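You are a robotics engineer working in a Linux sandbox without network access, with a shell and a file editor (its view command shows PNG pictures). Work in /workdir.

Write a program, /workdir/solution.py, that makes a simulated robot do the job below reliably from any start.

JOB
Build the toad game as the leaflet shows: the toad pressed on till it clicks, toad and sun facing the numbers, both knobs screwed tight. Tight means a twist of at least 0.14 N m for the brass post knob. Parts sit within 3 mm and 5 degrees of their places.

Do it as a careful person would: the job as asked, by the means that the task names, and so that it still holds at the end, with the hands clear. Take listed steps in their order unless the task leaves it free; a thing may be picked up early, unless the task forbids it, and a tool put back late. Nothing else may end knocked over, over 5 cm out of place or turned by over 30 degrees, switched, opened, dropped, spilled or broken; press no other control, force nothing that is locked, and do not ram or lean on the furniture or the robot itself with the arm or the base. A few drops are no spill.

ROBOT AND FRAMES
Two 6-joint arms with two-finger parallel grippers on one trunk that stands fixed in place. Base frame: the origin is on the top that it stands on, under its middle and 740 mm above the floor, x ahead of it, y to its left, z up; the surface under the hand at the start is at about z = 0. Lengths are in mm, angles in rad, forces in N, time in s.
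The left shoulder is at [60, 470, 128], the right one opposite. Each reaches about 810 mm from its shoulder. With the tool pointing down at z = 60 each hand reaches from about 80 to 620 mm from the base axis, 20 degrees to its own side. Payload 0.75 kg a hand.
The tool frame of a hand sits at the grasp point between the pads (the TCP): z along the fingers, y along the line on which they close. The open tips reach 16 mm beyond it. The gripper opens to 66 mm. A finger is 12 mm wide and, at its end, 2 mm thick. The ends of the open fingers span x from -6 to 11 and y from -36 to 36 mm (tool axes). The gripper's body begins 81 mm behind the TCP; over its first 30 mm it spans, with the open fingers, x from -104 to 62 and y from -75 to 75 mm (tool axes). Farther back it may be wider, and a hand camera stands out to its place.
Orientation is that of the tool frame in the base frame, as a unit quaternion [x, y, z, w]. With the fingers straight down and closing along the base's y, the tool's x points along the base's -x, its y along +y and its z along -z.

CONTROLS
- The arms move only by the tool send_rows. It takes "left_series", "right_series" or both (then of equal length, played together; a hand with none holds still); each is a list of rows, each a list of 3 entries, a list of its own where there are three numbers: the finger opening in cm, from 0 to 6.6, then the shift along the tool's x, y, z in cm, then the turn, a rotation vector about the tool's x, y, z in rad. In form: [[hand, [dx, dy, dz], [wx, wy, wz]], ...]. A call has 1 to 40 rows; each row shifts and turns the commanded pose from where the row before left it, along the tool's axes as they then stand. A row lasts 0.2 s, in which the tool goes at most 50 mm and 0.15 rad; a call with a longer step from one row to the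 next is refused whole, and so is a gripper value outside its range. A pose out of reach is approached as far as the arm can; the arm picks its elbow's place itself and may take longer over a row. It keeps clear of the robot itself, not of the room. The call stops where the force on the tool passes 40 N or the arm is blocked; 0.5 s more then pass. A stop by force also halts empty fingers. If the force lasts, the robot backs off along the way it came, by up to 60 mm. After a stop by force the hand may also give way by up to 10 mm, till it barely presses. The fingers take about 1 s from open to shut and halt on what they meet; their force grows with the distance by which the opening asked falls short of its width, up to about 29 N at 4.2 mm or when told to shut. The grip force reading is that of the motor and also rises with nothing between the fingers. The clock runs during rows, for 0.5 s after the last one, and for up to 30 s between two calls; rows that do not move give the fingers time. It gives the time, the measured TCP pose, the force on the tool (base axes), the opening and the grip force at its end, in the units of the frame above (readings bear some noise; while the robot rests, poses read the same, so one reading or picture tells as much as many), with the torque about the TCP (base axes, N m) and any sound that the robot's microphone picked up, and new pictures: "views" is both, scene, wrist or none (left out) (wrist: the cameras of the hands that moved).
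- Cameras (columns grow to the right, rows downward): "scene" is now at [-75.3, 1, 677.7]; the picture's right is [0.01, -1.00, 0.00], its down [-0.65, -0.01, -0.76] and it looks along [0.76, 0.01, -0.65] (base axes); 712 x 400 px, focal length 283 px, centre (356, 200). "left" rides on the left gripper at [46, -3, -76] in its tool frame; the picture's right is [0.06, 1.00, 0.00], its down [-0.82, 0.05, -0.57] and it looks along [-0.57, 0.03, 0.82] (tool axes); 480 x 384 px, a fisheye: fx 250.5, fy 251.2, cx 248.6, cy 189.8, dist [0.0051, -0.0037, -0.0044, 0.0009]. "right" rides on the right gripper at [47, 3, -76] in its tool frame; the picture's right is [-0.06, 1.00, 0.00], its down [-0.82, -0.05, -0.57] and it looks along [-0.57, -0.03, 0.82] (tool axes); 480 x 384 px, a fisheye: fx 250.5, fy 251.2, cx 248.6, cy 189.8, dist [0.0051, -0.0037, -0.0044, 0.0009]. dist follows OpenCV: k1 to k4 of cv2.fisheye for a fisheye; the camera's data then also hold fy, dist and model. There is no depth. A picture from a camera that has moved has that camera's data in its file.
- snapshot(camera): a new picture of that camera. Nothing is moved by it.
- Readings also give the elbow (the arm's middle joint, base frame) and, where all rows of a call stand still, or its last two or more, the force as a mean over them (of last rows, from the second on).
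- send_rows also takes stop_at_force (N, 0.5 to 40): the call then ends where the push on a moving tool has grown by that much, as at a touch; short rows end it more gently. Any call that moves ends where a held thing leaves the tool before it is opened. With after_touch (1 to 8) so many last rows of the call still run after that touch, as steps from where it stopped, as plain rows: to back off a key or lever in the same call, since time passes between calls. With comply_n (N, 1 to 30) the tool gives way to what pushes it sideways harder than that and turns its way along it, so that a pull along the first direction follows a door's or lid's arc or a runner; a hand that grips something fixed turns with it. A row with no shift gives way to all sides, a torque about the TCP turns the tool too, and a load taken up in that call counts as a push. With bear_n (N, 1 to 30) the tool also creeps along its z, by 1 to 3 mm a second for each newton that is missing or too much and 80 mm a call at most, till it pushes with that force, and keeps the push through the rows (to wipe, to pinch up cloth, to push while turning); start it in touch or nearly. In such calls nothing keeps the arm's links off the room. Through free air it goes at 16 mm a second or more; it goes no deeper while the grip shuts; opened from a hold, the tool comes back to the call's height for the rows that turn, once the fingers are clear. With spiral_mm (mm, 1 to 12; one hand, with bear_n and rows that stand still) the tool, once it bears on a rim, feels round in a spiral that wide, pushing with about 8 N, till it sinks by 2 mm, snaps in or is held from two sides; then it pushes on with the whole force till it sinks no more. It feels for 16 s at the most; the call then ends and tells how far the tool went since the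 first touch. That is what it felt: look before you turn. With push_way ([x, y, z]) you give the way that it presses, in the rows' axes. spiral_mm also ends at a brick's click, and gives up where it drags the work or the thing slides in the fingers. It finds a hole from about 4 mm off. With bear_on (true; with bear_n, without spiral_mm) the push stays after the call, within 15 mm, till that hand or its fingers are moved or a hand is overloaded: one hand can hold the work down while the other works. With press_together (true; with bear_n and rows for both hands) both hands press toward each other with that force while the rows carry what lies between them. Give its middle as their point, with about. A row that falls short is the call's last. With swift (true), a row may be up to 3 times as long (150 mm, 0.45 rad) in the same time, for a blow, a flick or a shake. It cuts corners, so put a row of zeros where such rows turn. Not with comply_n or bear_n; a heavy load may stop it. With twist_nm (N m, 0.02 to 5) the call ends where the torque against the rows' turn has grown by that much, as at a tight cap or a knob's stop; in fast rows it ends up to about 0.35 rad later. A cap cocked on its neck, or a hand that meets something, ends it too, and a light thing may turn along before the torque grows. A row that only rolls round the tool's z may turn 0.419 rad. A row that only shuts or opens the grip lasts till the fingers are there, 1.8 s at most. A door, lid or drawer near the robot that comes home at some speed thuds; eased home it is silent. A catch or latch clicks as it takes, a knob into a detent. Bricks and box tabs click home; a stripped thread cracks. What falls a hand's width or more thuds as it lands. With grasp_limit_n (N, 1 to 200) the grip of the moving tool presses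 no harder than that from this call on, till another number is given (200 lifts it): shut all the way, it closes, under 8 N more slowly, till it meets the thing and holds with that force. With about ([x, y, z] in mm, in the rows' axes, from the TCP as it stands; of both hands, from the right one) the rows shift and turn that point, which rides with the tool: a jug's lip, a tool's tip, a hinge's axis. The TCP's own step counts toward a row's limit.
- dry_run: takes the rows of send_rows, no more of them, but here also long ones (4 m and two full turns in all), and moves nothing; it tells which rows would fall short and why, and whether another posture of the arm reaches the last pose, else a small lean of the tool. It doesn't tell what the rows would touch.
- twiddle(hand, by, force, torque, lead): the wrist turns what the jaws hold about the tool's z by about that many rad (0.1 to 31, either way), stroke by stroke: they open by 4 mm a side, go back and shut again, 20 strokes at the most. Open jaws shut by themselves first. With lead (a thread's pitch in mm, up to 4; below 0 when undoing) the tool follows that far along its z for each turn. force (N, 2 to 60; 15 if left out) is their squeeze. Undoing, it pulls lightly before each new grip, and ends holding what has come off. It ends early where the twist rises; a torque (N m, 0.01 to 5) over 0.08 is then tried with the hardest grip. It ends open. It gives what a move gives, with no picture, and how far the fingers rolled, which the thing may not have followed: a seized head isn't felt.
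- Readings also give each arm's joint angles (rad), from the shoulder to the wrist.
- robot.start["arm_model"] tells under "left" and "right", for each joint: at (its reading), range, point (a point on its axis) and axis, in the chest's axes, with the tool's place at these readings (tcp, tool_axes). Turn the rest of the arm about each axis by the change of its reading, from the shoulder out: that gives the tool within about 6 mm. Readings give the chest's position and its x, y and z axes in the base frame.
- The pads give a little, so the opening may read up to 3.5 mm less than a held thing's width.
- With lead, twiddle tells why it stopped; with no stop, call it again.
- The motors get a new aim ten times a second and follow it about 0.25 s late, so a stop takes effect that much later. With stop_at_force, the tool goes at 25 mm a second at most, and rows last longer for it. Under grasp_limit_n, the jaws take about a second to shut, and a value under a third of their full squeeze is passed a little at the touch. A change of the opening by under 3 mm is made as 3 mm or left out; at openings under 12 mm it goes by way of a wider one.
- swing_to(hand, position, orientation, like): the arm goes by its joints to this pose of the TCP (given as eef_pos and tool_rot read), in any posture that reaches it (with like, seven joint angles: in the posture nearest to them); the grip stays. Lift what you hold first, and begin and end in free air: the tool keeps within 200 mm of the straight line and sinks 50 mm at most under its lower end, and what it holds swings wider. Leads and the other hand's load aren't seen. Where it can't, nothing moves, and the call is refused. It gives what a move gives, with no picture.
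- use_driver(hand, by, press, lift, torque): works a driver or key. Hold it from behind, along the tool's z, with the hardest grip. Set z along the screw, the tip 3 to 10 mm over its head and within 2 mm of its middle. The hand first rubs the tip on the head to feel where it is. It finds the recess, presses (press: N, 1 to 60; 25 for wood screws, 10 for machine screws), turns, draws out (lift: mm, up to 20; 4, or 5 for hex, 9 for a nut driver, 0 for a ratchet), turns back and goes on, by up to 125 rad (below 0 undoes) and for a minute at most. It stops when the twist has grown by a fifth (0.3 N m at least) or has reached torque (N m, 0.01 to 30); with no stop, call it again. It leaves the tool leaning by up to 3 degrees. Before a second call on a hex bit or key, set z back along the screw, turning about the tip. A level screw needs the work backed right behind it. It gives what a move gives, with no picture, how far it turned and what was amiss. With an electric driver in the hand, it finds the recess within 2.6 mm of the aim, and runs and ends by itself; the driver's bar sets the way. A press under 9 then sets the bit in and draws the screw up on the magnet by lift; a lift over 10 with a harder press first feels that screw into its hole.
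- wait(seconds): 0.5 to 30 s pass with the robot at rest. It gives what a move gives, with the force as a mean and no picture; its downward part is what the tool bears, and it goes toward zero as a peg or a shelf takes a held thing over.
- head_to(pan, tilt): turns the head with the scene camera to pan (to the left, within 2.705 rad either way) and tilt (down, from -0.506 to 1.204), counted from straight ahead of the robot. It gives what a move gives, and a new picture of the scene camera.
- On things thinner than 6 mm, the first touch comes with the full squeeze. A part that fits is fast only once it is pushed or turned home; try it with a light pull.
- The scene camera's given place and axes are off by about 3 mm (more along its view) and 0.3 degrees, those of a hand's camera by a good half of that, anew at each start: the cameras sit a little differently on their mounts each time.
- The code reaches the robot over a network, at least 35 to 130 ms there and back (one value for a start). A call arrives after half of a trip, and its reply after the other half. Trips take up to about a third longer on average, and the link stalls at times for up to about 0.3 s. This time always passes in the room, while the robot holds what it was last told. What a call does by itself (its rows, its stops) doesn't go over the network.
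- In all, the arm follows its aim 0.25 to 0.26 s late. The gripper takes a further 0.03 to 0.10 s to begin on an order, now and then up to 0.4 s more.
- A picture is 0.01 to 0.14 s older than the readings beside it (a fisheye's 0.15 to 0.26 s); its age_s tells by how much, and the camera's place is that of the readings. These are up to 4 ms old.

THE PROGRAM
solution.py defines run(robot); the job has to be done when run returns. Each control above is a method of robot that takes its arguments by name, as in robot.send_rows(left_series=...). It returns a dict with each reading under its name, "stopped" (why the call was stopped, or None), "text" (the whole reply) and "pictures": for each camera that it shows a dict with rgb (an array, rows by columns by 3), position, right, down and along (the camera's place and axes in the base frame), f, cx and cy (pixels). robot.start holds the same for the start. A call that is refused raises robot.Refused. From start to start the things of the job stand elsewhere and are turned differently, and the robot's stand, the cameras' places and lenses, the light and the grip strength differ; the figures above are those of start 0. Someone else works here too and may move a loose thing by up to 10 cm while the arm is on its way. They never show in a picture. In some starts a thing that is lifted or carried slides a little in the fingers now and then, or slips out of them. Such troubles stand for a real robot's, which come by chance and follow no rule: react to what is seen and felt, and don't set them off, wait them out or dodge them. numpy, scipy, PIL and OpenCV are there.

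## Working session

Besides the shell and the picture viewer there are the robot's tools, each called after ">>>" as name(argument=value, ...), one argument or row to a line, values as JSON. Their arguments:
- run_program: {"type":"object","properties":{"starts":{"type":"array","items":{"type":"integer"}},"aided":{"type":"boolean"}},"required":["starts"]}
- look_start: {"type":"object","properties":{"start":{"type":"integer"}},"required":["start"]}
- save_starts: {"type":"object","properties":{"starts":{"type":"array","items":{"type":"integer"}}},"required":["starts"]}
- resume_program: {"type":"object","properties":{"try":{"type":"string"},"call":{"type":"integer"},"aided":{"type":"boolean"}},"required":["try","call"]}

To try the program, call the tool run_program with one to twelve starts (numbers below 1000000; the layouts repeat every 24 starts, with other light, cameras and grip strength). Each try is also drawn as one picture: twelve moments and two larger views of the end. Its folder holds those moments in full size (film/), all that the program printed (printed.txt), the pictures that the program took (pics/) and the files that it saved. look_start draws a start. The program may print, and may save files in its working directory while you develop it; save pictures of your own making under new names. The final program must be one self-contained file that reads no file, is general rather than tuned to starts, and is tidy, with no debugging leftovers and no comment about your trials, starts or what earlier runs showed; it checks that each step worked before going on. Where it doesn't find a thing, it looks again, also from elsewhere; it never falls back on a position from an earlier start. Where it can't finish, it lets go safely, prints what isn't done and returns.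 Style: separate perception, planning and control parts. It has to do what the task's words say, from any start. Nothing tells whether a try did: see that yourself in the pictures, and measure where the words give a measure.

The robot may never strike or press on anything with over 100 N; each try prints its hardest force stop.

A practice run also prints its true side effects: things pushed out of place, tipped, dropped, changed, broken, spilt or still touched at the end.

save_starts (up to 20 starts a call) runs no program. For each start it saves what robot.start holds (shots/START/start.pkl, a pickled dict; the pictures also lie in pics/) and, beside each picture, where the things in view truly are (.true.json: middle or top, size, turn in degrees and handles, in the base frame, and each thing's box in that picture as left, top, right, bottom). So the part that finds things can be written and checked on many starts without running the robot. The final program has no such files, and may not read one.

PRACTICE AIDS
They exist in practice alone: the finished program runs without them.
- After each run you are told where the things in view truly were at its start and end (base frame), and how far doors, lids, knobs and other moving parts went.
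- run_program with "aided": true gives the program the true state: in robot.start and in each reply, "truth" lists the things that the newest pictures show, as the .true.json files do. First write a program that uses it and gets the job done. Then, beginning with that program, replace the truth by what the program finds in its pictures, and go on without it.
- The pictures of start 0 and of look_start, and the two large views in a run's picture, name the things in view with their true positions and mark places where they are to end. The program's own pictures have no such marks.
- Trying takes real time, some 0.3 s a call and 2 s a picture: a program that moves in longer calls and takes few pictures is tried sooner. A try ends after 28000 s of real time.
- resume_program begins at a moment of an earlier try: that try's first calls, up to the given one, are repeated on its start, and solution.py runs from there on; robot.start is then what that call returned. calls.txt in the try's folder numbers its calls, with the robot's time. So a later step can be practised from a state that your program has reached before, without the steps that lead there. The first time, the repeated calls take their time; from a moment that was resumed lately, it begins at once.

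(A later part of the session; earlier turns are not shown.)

```bash
cd /workdir; awk -F'[][ ]' '$2>=560 && $2<=800' runs/039_start100/log.txt | cut -c1-200
```

```text
[560 895 1318] watch x -0.2..-0.2 y -0.3..-0.0 z 8.1..8.1 | x -0.4..-0.4 y 0.0..0.1 z 8.6..8.8 [0.78 0.69]
[561 898 1323] lowered (-0.60 0.23 1.80 | -0.27 0.23 0.09) [4.2 2.2 6.5]
[565 900 1334] watch x -0.6..-0.5 y 0.3..0.5 z 0.0..0.3 | x -0.6..-0.5 y -0.3..0.1 z -2.0..0.6 [0.76 0.61]
[566 902 1339] lowered (1.80 0.32 -2.25 | -0.18 0.37 0.01) [-9.3 -8.4  1.9]
[566 902 1339] INSERTED bridge x -0.8..-0.8 y 0.3..0.4 z 0.1..0.6
[572 907 1348] watch x -0.8..-0.8 y 0.3..0.4 z 0.1..0.6 | x -0.2..-0.1 y -0.4..0.0 z -0.4..-0.1 [0.77 0.73]
[572 907 1349] sight bridge True [0.77 0.73] (484.7 -14.1 66.0 | -1.1 -0.3 -90.1) x -0.1..-0.0 y -0.5..-0.0 z -0.5..0.0
[572 907 1349]   true cabinet [441.0, 55.0, 59.0] 89.0 0 [0.0, 117.0] believed (439.5 55.5 -0.0 | 0.0 -0.0 89.5) [439.  56.  58.]
[572 907 1349]   true bridge [489.0, 125.0, 84.0] 89.0 0 [66.0, 103.0] believed (486.3 126.2 66.1 | 0.0 0.1 89.5) [486. 126.  84.]
[572 907 1349]   true bridge [486.0, -15.0, 84.0] 89.0 0 [66.0, 103.0] believed (484.9 -14.1 66.2 | -0.0 -0.1 -90.5) [485. -14.  85.]
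[572 907 1349] ===== build_in sun board
[572 907 1349] CHECKPOINT
[573 907 1351] table [('cabinet', 0.9), ('deck tray', 0.94), ('leaflet', 0.71), ('board tray', 0.92)]
[573 907 1351] ROUTE sun board left fit 0.9 pad[ 0  0 94] lean15 w6 (340.9 56.4 66.0 | -0.0 0.0 89.5) None
[577 918 1360] sight sun board True [0.93 0.53] (393.2 357.5 5.0 | -0.0 -0.0 90.0) 
[580 921 1364] sight sun board True [0.92 0.55] (393.5 354.5 5.0 | -0.0 0.0 91.8) 
[584 926 1368] fingers 0 [5.1]
[587 928 1373] sight sun board True [0.9  0.43] (395.7 358.6 32.9 | -0.4 -0.5 92.3) 
[587 928 1373] ROUTE sun board left fit 0.9 pad[ 0 -1 96] lean15 w5 (340.9 56.4 66.0 | 0.0 0.0 89.5) None
[590 934 1382] sight sun board True [0.91 0.49] (339.5 56.4 117.4 | 0.3 0.4 88.9) 
[597 943 1401] in hand (0.04 -0.26 -0.00 | 0.18 -0.35 -0.04)
[597 943 1401] sight sun board True [0.82 0.83] (339.0 56.9 116.3 | 0.9 -0.3 89.0) 
[597 943 1401] observed 3 x 1.3..1.4 y 0.4..3.3 z 49.6..50.9 (-0.77 0.99 0.82 | -0.46 0.11 0.08) [0.82 0.86]
[604 952 1416] watch x -0.9..-0.8 y 1.1..1.9 z 42.6..42.9 | x -1.3..-1.3 y 0.8..1.3 z 42.8..43.3 [0.78 0.83]
[611 958 1426] watch x -0.2..-0.2 y 1.3..1.9 z 41.8..42.0 | x -0.3..-0.3 y 1.0..1.6 z 43.0..43.1 [0.84 0.84]
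[616 962 1435] watch x 0.7..0.7 y -1.1..0.2 z 42.5..43.5 | x 0.6..0.6 y -0.6..0.4 z 42.8..43.7 [0.84 0.84]
[617 966 1439] lowered (0.08 0.57 0.51 | 0.01 0.22 0.13) [ 4.9 -8.4  2.2]
[621 968 1445] watch x -0.6..-0.6 y 0.3..0.7 z 32.1..33.0 | x -0.2..-0.2 y 0.5..0.5 z 31.9..33.0 [0.84 0.84]
[622 971 1450] lowered (0.39 -1.03 -1.99 | 0.04 0.37 -0.07) [-0.2  0.5 10.9]
[622 971 1450] INSERTED sun board x -0.5..-0.5 y -1.2..-0.9 z -1.2..0.3
[628 976 1460] watch x -0.5..-0.5 y -1.2..-0.9 z -1.2..0.3 | x -0.9..-0.8 y -0.1..0.4 z -1.2..-0.1 [0.73 0.85]
[628 976 1461] sight sun board True [0.72 0.85] (340.5 53.7 65.3 | -0.4 0.3 90.1) x -0.8..-0.8 y -0.1..0.3 z -1.3..-0.1
[628 976 1461]   true cabinet [441.0, 55.0, 59.0] 89.0 0 [0.0, 117.0] believed (439.7 54.6 -0.0 | -0.0 0.0 90.0) [440.  55.  58.]
[628 976 1461]   true sun board [342.0, 56.0, 119.0] 89.0 0 [66.0, 172.0] believed (340.6 54.5 66.0 | -0.0 0.0 90.0) [341.  55. 119.]
[628 976 1461] ===== build_in side board
[628 976 1461] CHECKPOINT
[629 976 1463] table [('cabinet', 0.92), ('deck tray', 0.94), ('leaflet', 0.7), ('board tray', 0.94)]
[629 976 1463] ROUTE side board left fit 0.4 pad[ 0  0 42] lean0 w6 (439.3 178.2 66.0 | 0.0 0.0 179.7) None
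[629 976 1463] ROUTE side board left hand over 10.7 pad[76  0 28] lean30 w6 (399.6 -90.6 174.8 | -20.8 -0.4 85.5) pad[ 0  0 42] lean15 w6
[629 976 1464] ROUTE side board left fit 0.4 pad[ 0  0 42] lean0 w6 (439.3 178.2 66.0 | 0.0 0.0 179.7) None
[629 976 1464] ROUTE side board left hand over 10.7 pad[76  0 28] lean30 w6 (399.6 -90.6 174.8 | -20.8 -0.4 85.5) pad[ 0  0 42] lean15 w6
[629 976 1464] ROUTE side board left fit 0.4 pad[ 0  0 42] lean0 w6 (439.3 178.2 66.0 | 0.0 0.0 179.7) None
[633 988 1471] sight side board True [0.89 0.89] (438.5 358.3 5.0 | -0.0 -0.0 90.3) 
[636 990 1474] sight side board True [0.83 0.88] (439.3 359.1 5.0 | -0.0 -0.0 90.2) 
[640 996 1479] fingers 0 [5.2]
[643 998 1483] sight side board True [0.88 0.81] (442.2 359.9 30.5 | -0.6 -0.2 90.0) 
[643 998 1483] ROUTE side board left fit 0.4 pad[ 0  1 42] lean0 w5 (441.6 179.3 66.0 | 0.0 0.0 178.9) None
[646 1004 1490] sight side board True [0.86 0.66] (438.5 176.0 123.6 | 0.6 -3.6 178.8) 
[652 1012 1504] in hand (-0.08 -0.41 -0.23 | -1.20 0.15 -0.05)
[652 1012 1505] sight side board True [0.78 0.91] (440.3 178.3 118.1 | -3.1 0.1 178.5) 
[652 1012 1505] observed 3 x -0.1..0.1 y -3.7..-0.2 z 51.8..52.3 (-0.20 1.45 1.59 | -2.98 -0.38 0.43) [0.87 0.64]
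[659 1021 1518] watch x -0.2..-0.2 y 0.3..1.0 z 44.0..44.2 | x -0.9..-0.8 y -0.0..1.4 z 44.6..45.6 [0.75 0.86]
[666 1028 1528] watch x -0.4..-0.4 y -0.3..0.3 z 42.0..42.2 | x -0.1..-0.1 y 0.4..0.5 z 43.1..43.4 [0.75 0.85]
[667 1031 1533] lowered (-0.65 -0.96 -6.10 | 0.46 -0.32 0.15) [ 0.2 -1.1 14.2]
[671 1033 1542] watch x -1.0..-1.0 y 0.8..1.2 z 38.6..39.7 | x -0.9..-0.9 y 0.7..0.9 z 38.8..39.8 [0.81 0.85]
[679 1040 1555] watch x -0.6..-0.6 y 0.8..0.9 z 42.6..42.9 | x -1.1..-1.1 y 0.6..1.0 z 42.5..42.8 [0.82 0.85]
[684 1044 1562] watch x -0.2..-0.2 y 0.2..0.6 z 42.6..42.9 | x -0.1..-0.0 y 0.3..0.7 z 43.5..44.2 [0.8  0.86]
[685 1048 1567] lowered (-0.07 0.44 -5.83 | 0.13 -0.33 0.04) [ 0.4 -1.3 13.7]
[689 1050 1574] watch x -0.4..-0.4 y -0.7..-0.7 z 38.2..39.3 | x -0.6..-0.6 y -0.1..-0.0 z 38.8..39.6 [0.82 0.86]
[695 1055 1584] watch x 0.5..0.5 y 0.2..0.6 z 42.8..42.8 | x 0.6..0.6 y -0.1..0.1 z 42.8..43.1 [0.81 0.85]
[696 1058 1589] lowered (0.14 -0.08 -6.38 | 0.04 -0.33 -0.00) [ 0.6 -0.4 15. ]
[700 1060 1596] watch x 0.7..0.7 y -0.3..-0.2 z 38.8..39.9 | x 0.7..0.7 y -0.4..-0.2 z 38.7..39.7 [0.81 0.87]
[707 1066 1605] watch x -0.9..-0.9 y 0.0..0.3 z 42.6..42.7 | x -0.5..-0.5 y 0.2..0.4 z 42.8..42.9 [0.81 0.86]
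[708 1069 1610] lowered (0.12 -1.18 -6.05 | 0.27 -0.34 -0.14) [ 0.7 -1.4 13.4]
[712 1072 1618] watch x -1.1..-1.1 y 0.8..1.3 z 38.5..39.6 | x -1.1..-1.0 y 1.0..1.6 z 38.8..39.7 [0.81 0.86]
[718 1077 1627] watch x 0.3..0.3 y 0.6..0.9 z 42.9..43.4 | x 0.2..0.2 y 0.7..1.1 z 42.7..43.0 [0.79 0.86]
[719 1080 1632] lowered (-0.74 -0.46 -6.08 | 0.16 -0.44 0.09) [ 1.2 -1.2 13.1]
[723 1082 1639] watch x -0.7..-0.7 y 0.9..1.1 z 38.3..39.8 | x -0.2..-0.2 y 0.6..1.1 z 38.6..39.8 [0.8  0.86]
[731 1089 1651] watch x -0.3..-0.3 y -0.7..-0.6 z 42.6..42.9 | x -0.4..-0.4 y -0.4..-0.1 z 42.1..42.2 [0.8  0.84]
[732 1092 1654] lowered (0.55 -0.30 -5.85 | 0.30 -0.31 0.15) [ 0.8  0.1 15.3]
[736 1094 1662] watch x -0.2..-0.2 y -0.8..-0.4 z 38.3..39.4 | x -0.3..-0.3 y -0.3..0.1 z 38.7..39.6 [0.81 0.85]
[744 1101 1673] watch x -1.1..-1.1 y -0.4..0.1 z 41.3..41.7 | x -1.0..-1.0 y -0.8..-0.3 z 41.2..41.8 [0.79 0.86]
[751 1108 1683] watch x -0.8..-0.8 y -0.0..0.0 z 42.8..43.3 | x -1.3..-1.3 y -0.1..-0.1 z 43.3..43.3 [0.8  0.86]
[752 1111 1687] lowered (-1.07 -0.19 -6.29 | 0.44 -0.57 -0.18) [ 2.2 -0.4 13.1]
[756 1113 1694] watch x -2.0..-2.0 y 0.6..1.3 z 38.3..40.2 | x -1.8..-1.8 y 0.7..1.0 z 38.8..39.8 [0.8  0.85]
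[764 1120 1710] watch x -0.3..-0.3 y -0.7..-0.6 z 42.7..42.9 | x -0.8..-0.8 y -0.5..-0.3 z 42.7..43.3 [0.8  0.86]
[771 1126 1721] watch x -0.1..-0.1 y -1.2..-1.0 z 42.9..43.2 | x 0.0..0.0 y -1.2..-0.7 z 43.1..43.1 [0.79 0.85]
[772 1129 1726] lowered (0.17 -0.63 -5.97 | 0.29 -0.22 -0.03) [-0.3 -0.5 14.2]
[776 1132 1734] watch x 0.5..0.5 y -0.3..-0.2 z 38.6..39.4 | x 0.4..0.4 y -0.3..-0.3 z 38.5..39.7 [0.82 0.83]
[777 1134 1739] PRINT Trouble: the side board does not go in.
[781 1138 1746] table [('cabinet', 0.93), ('deck tray', 0.95), ('leaflet', 0.68), ('board tray', 0.94)]
[781 1138 1747] ROUTE side board left fit 0.4 pad[ 0  1 43] lean4 w5 (440.0 177.5 66.0 | 0.0 0.0 179.6) None
[781 1138 1747] ROUTE side board left hand over 25.5 pad[ 0  1 43] lean4 w5 (393.9 84.0 174.0 | 9.2 -12.3 -94.5) pad[76  0 28] lean45 w6
[781 1138 1747] ROUTE side board left fit 0.4 pad[ 0  1 43] lean4 w5 (440.0 177.5 66.0 | 0.0 0.0 179.6) None
[784 1140 1752] sight side board True [0.86 0.62] (441.4 175.0 123.0 | 2.6 1.3 179.7) 
[790 1146 1763] sight side board True [0.78 0.89] (441.4 177.6 122.1 | -0.5 1.4 179.5) 
[790 1146 1764] observed 3 x -1.0..-1.0 y -1.3..-1.1 z 53.8..58.4 (-0.36 1.97 0.77 | -3.54 0.57 0.18) [0.87 0.61]
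[797 1153 1777] watch x -0.4..-0.4 y -0.3..0.0 z 42.9..43.1 | x 0.1..0.1 y -0.1..0.5 z 43.2..43.3 [0.77 0.84]
[798 1156 1782] lowered (-0.26 -0.98 -6.13 | 0.43 -0.36 -0.02) [ 2.2 -1.8 13.6]
```

```bash
cd /workdir; ls runs/039_start100/v6[4-9]*.png | tr '\n' ' '; cat tools/mm.py; python3 tools/mm.py 039_start100 2 1 646 649 652 669 671 666 2>&1 | tail -3
```

```text
runs/039_start100/v643.png runs/039_start100/v646.png runs/039_start100/v649.png runs/039_start100/v652.png runs/039_start100/v657.png runs/039_start100/v659.png runs/039_start100/v664.png runs/039_start100/v666.png runs/039_start100/v669.png runs/039_start100/v671.png runs/039_start100/v677.png runs/039_start100/v679.png runs/039_start100/v682.png runs/039_start100/v684.png runs/039_start100/v687.png runs/039_start100/v689.png runs/039_start100/v693.png runs/039_start100/v695.png runs/039_start100/v698.png import sys,cv2,numpy as np
d=sys.argv[1]; cols=int(sys.argv[2]); sc=float(sys.argv[3]); ims=[cv2.resize(cv2.imread('/workdir/runs/%s/v%s.png'%(d,n)),None,fx=sc,fy=sc,interpolation=cv2.INTER_AREA) for n in sys.argv[4:]]
h=max(i.shape[0] for i in ims); w=max(i.shape[1] for i in ims); M=np.zeros((-(-len(ims)//cols)*h,cols*w,3),np.uint8)
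for k,i in enumerate(ims): M[k//cols*h:k//cols*h+i.shape[0],k%cols*w:k%cols*w+i.shape[1]]=i
cv2.imwrite('/workdir/view/a.png',M)
```

View /workdir/view/a.png

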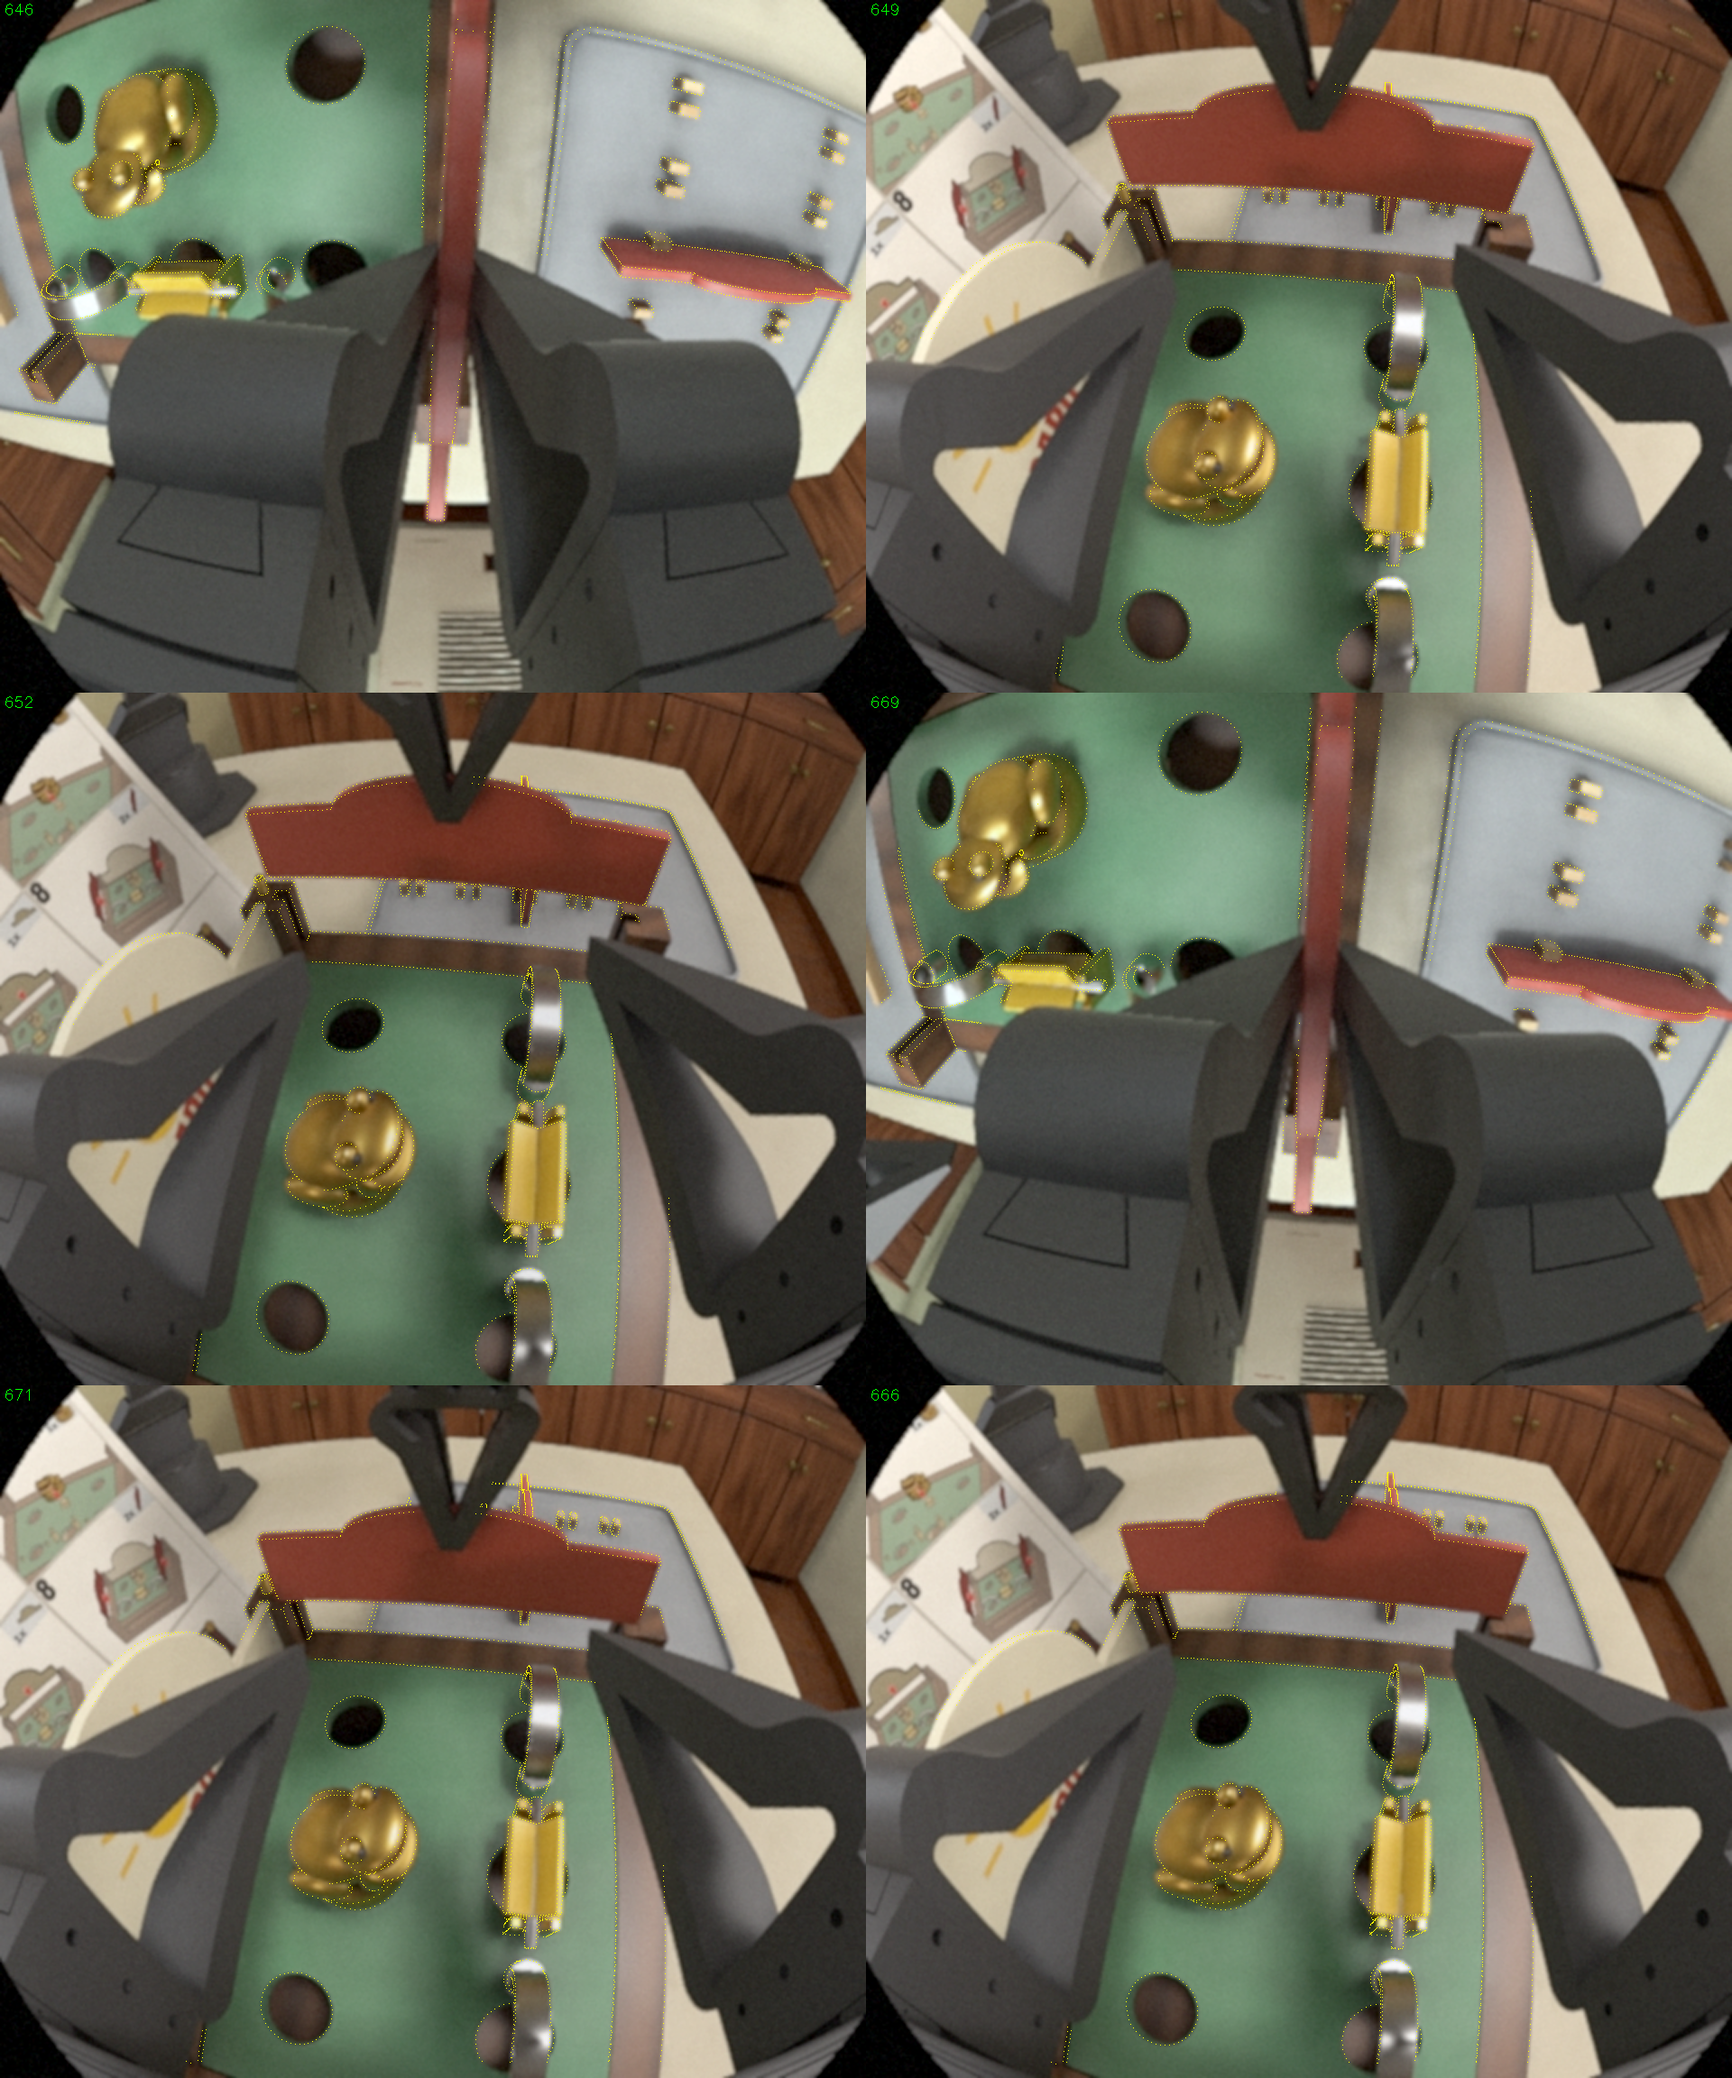

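```bash
cd /workdir; ls runs/039_start106/v0[6-9]*.png runs/039_start106/v5[6-9]*.png runs/039_start106/v6*.png | sed 's/.*\/v//;s/.png//' | tr '\n' ' '; python3 tools/mm.py 039_start106 3 0.66 576 583 587 593 619 637 650 657 661 671 676 680 2>&1 | tail -3
```

```text
061 067 068 075 080 081 091 096 097 560 564 565 569 573 576 583 587 590 593 598 600 605 607 612 614 617 619 625 627 634 637 647 650 657 661 671 672 676 680 683 686 689 
```

View /workdir/view/a.png

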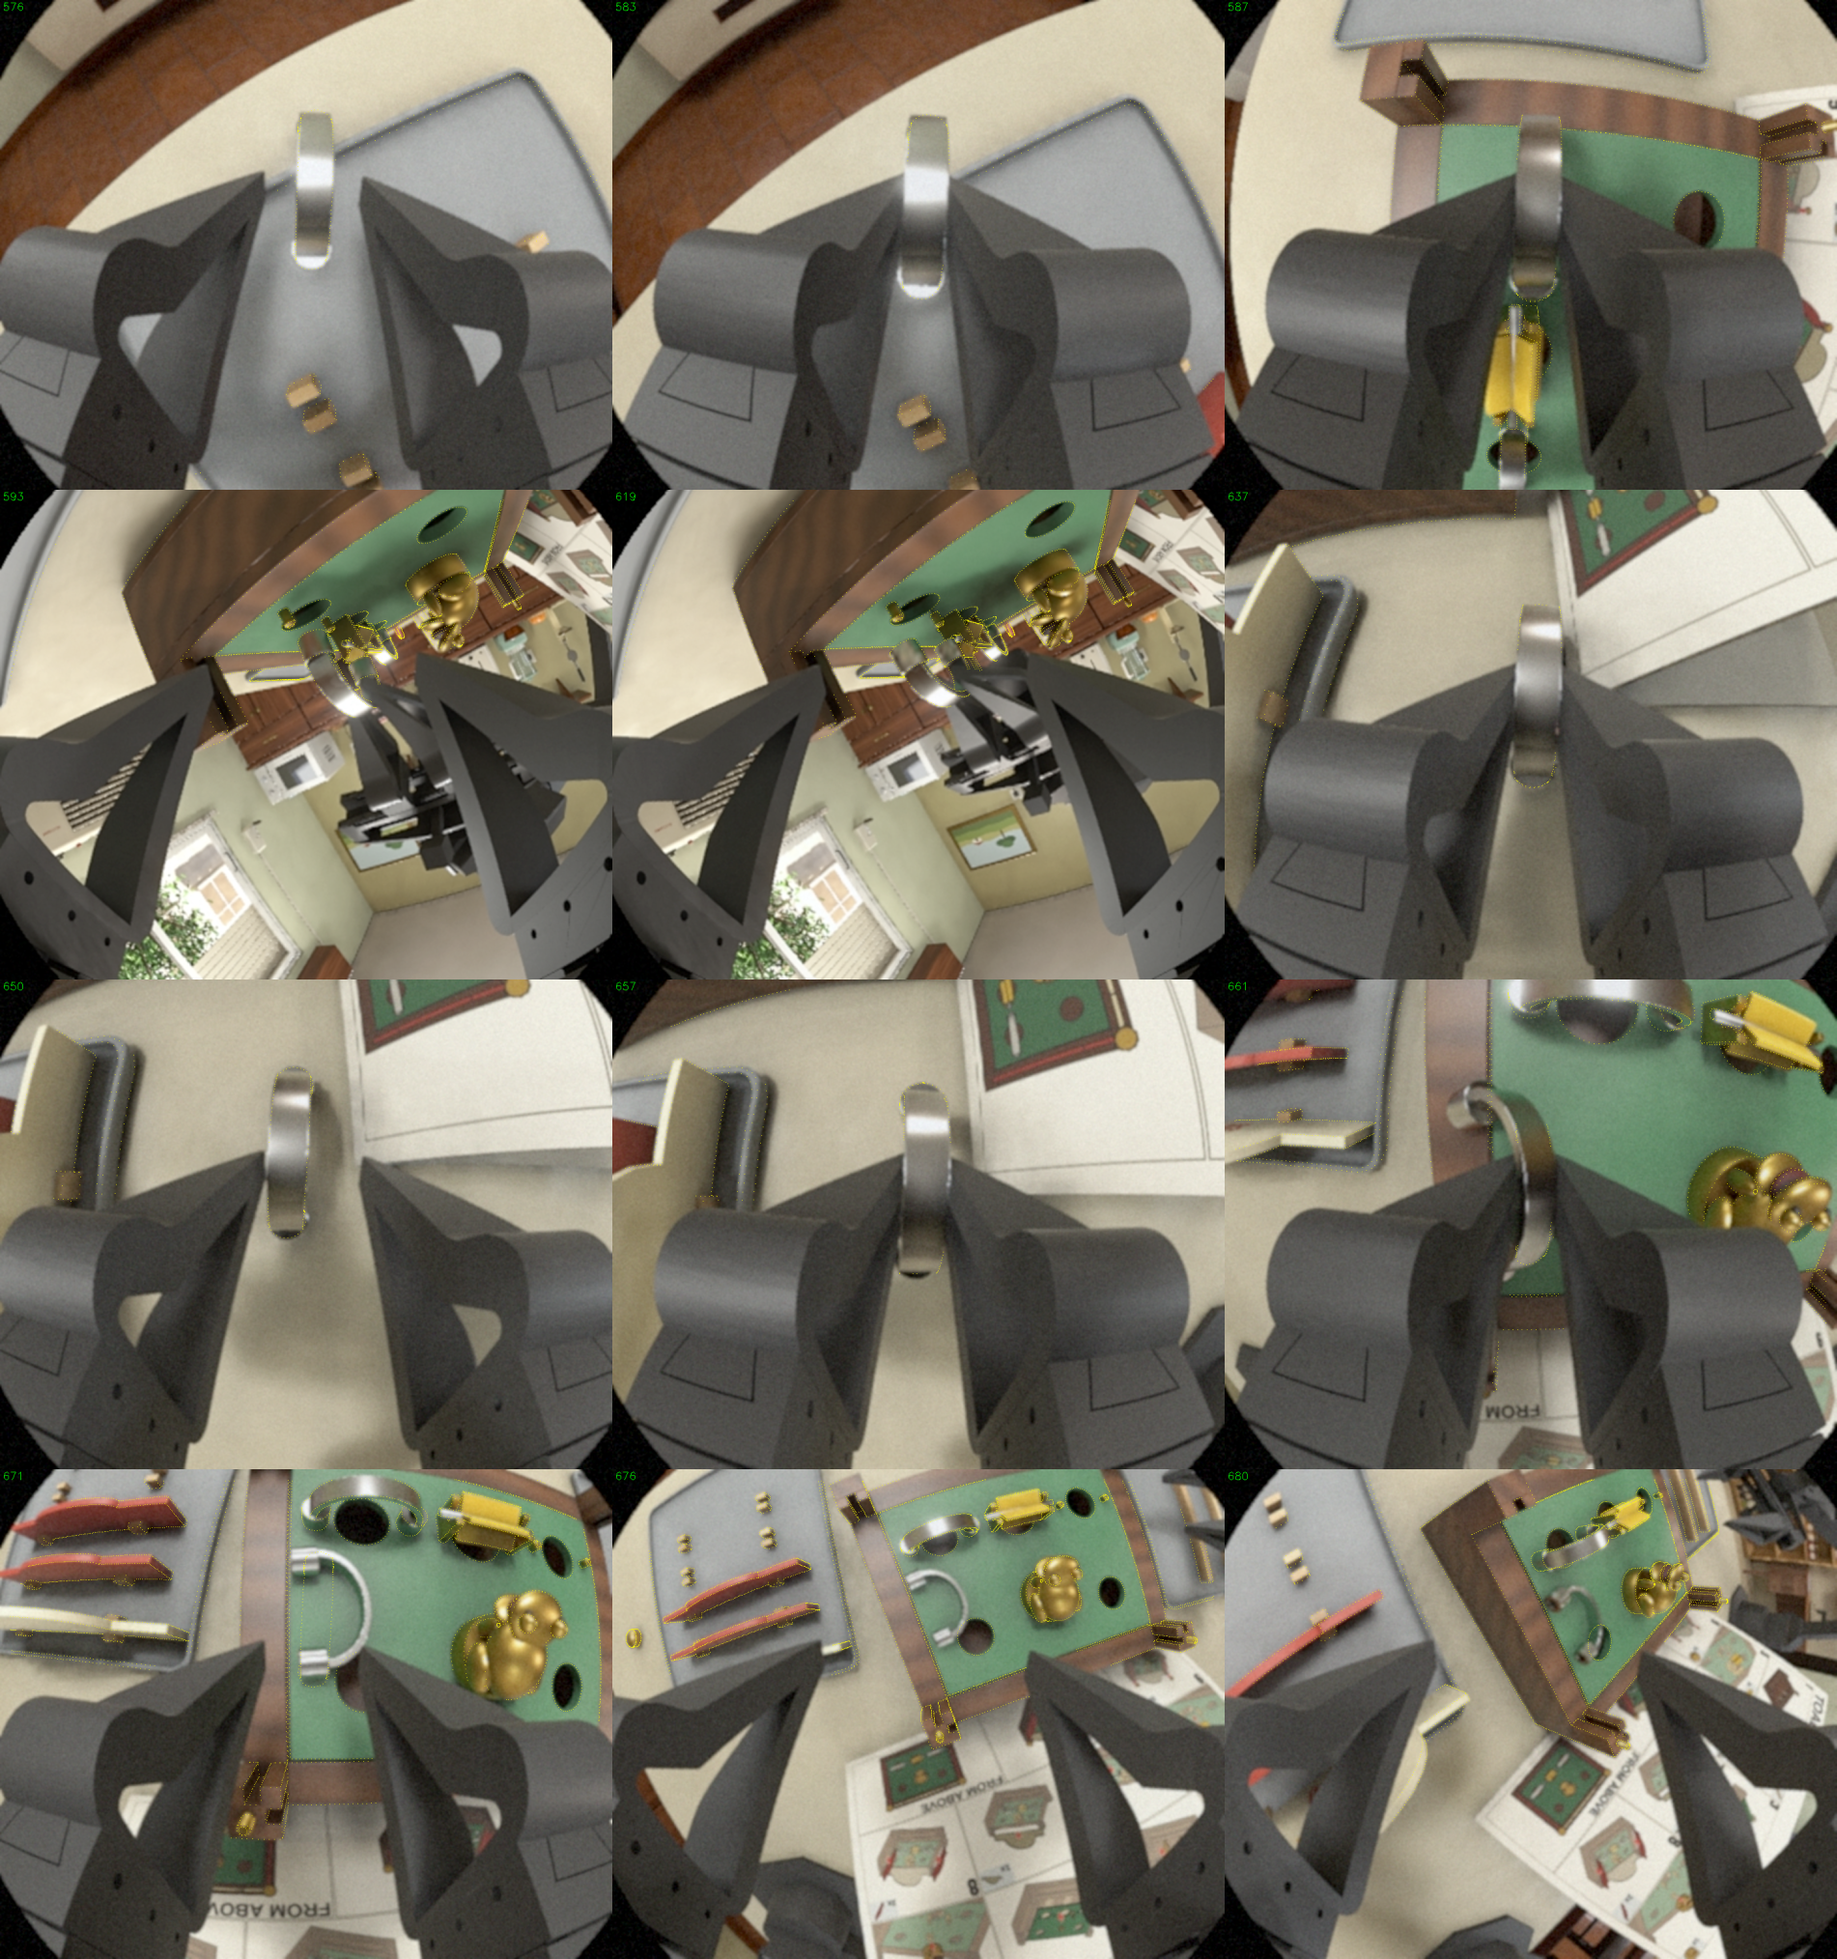

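```bash
cd /workdir; python3 tools/mm.py 039_start106 3 0.66 067 068 080 081 096 689 2>&1 | tail -3; grep -E "^(6[0-9]|7[0-2]|8[0-3])\b" runs/039_start106/calls.txt | cut -c1-200 | head -30; cat tools/mv.py
```

```text
60 175.4 s wait
61 175.4 s snapshot
62 177.3 s send_rows
63 182.4 s send_rows
64 184.8 s send_rows
65 188.8 s send_rows
66 189.8 s wait
67 189.8 s snapshot
68 189.9 s snapshot
69 191.8 s send_rows
70 193.6 s send_rows
71 194.9 s send_rows
72 196.9 s send_rows
80 204.9 s snapshot
81 205.0 s snapshot
82 207.1 s send_rows
83 209.2 s send_rows
import glob
for _f in sorted(glob.glob('/workdir/src/*.py'))+['/workdir/tools/hook.py']: exec(compile(open(_f).read(),_f,'exec'))
def tool_of(st,h): return pose(Rotation.from_quat(st[h+'_tool_rot']).as_matrix(),st[h+'_eef_pos'])
def onplane(pic,T,px,axis,val):
    r=pic.rays(px)@T[:3,:3].T; t=(val-T[axis,3])/r[...,axis]; return T[:3,3]+t[...,None]*r
def gridded(pic,s=2,roi=None,gamma=0.5,step=20):
    x0,y0,w,h=roi or (0,0,pic.width,pic.height)
    im=(255*(pic.rgb[y0:y0+h,x0:x0+w,::-1]/255.)**gamma).astype(np.uint8); im=cv2.resize(im,None,fx=s,fy=s,interpolation=cv2.INTER_CUBIC)
    for x in range(-(-x0//step)*step,x0+w,step):
        cv2.putText(im,str(x),(int((x-x0+.5)*s)-10,10),0,0.33,(0,255,255),1)
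        for y in range(-(-y0//step)*step,y0+h,step): cv2.circle(im,(int((x-x0+.5)*s),int((y-y0+.5)*s)),1,(0,0,255),-1)
    for y in range(-(-y0//step)*step,y0+h,step): cv2.putText(im,str(y),(0,int((y-y0+.5)*s)+4),0,0.33,(0,255,255),1)
    return im
def rectify(v,T,a,b,axes='xz',at=0.0,s=4,gamma=.7,step=10):
    A,B=np.meshgrid(np.arange(a[0],a[1],1/s),np.arange(b[1],b[0],-1/s)); Q=np.full(A.shape+(3,),float(at)); Q[...,'xyz'.index(axes[0])]=A; Q[...,'xyz'.index(axes[1])]=B
    im=cv2.remap(v.picture.rgb[:,:,::-1].copy(),v.pixels(apply(T,Q)).astype(np.float32),None,cv2.INTER_CUBIC); im=(255*(im/255.)**gamma).astype(np.uint8)
    for x in range(int(np.ceil(a[0]/step))*step,a[1],step):
        for y in range(int(np.ceil(b[0]/step))*step,b[1],step): cv2.circle(im,(int((x-a[0])*s),int((b[1]-y)*s)),2 if x%(5*step)==0 and y%(5*step)==0 else 1,(255,0,0) if x==0 or y==0 else (0,255,0),-1)
    return im
def zoom(v,thing,size=110,s=3,gamma=.75,lines=True,items=None):
    u=v.pixels(thing.middle if hasattr(thing,'middle') else thing)
    return draw(v,s,gamma,(u[0]-size/2,u[1]-size/2,size,size),(items or [thing]) if lines else [])
def truth_poses(things):
    out=[]
    for t in things:
        k=KN.get(t['name']) or ('board tray' if t['centre'][1]>0 else 'deck tray'); sh=SHAPES[k]; c=t['centre']
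        T=flat(c[0],c[1],t['yaw']*DEG,t['foot_top_z'][0])@shift(-sh.centre[0],-sh.centre[1])
        out.append((k,T,t['tilt']))
    return out
def layout(s):
    th={}
    for n in (s%24,s%24+24):
      for f in glob.glob(f'/workdir/shots/{n}/pics/000_*.true.json'):
        for t in json.load(open(f))['things']:
            if not any(k[0]==t['name'] and norm(np.subtract(k[1],t['centre']))<4 for k in th): th[(t['name'],tuple(t['centre']))]=t
    out=truth_poses(th.values()); ks=[o[0] for o in out]; get=lambda k:[o[1] for o in out if o[0]==k][0]
    if 'board tray' not in ks: out.append(('board tray',get('sun board')@shift(0,-122,-5),0))
    if 'deck tray' not in ks: out.append(('deck tray',get('deck')@shift(0,-50,-23),0))
    if 'leaflet' not in ks: out.append(('leaflet',flat(200,0,90*DEG),0))
    return out
class Fake:
    Refused=Exception
    def __init__(s,n): s.start=pickle.load(open(f'/workdir/shots/{n}/start.pkl','rb'))
    def snapshot(s,camera): return s.start
def bundle(pairs,free,build,Pm,names,spreads,sd=2.0):
    from scipy.spatial import cKDTree
    col={l:6*k for k,l in enumerate(free)}; n=6*len(free); N=n+len(names); P0=dict(Pm)
    stiff=np.concatenate([np.r_[np.broadcast_to(mm,3),np.broadcast_to(dg,3)*DEG] for mm,dg in free.values()])**-2.0
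    for sp in spreads:
        sh=build(Pm); Dp=[]
        for k in names:
            Q=dict(Pm); Q[k]+=0.01; s2=build(Q); d,j=cKDTree(s2.point).query(sh.point); dd=(s2.point[j]-sh.point)/0.01; dd[d>0.05]=0; Dp.append(dd)
        Dp=np.array(Dp); H=np.diag(np.r_[stiff,np.full(len(names),sd**-2)]); g=np.r_[stiff*np.concatenate([step_between(l.T,l.home) for l in free]),[(P0[k]-Pm[k])/sd**2 for k in names]]; ee=[]
        for v,it,tag in pairs:
            if tag: it.shape=sh
        for v,it,tag in pairs:
            m=EdgeMatch(v,it)
            if not len(m.points): continue
            m.seek(math.ceil(2.5*sp)); miss,share,local=m.residuals(sp); cam=v.T
            pull=np.einsum('ni,nij->nj',m.normal,v.picture.slopes(local))@cam[:3,:3].T
            Jm=np.zeros((len(miss),N)); link_slopes(it.chain,1,apply(cam,local),pull,col,Jm); link_slopes(v.chain,-1,apply(cam,local),pull,col,Jm)
            if tag: Jm[:,n:]=np.einsum('knj,nj->nk',Dp[:,m.index],pull@it.T[:3,:3]); ee.append(support([m]))
            W=Jm.T*(share*m.extent/(10*sp**2)); H+=W@Jm; g+=W@miss
        C=np.linalg.inv(H); st=C@g
        for l,k in col.items(): l.T=l.T@step_pose(st[k:k+6])
        for k,d in zip(names,st[n:]): Pm[k]+=float(d)
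    sh=build(Pm)
    for v,it,tag in pairs:
        if tag: it.shape=sh
    print('support %.2f'%np.mean(ee),' '.join('%s=%.2f(%.2f)'%(k,Pm[k],s) for k,s in zip(names,np.sqrt(np.diag(C)[n:]))))
```

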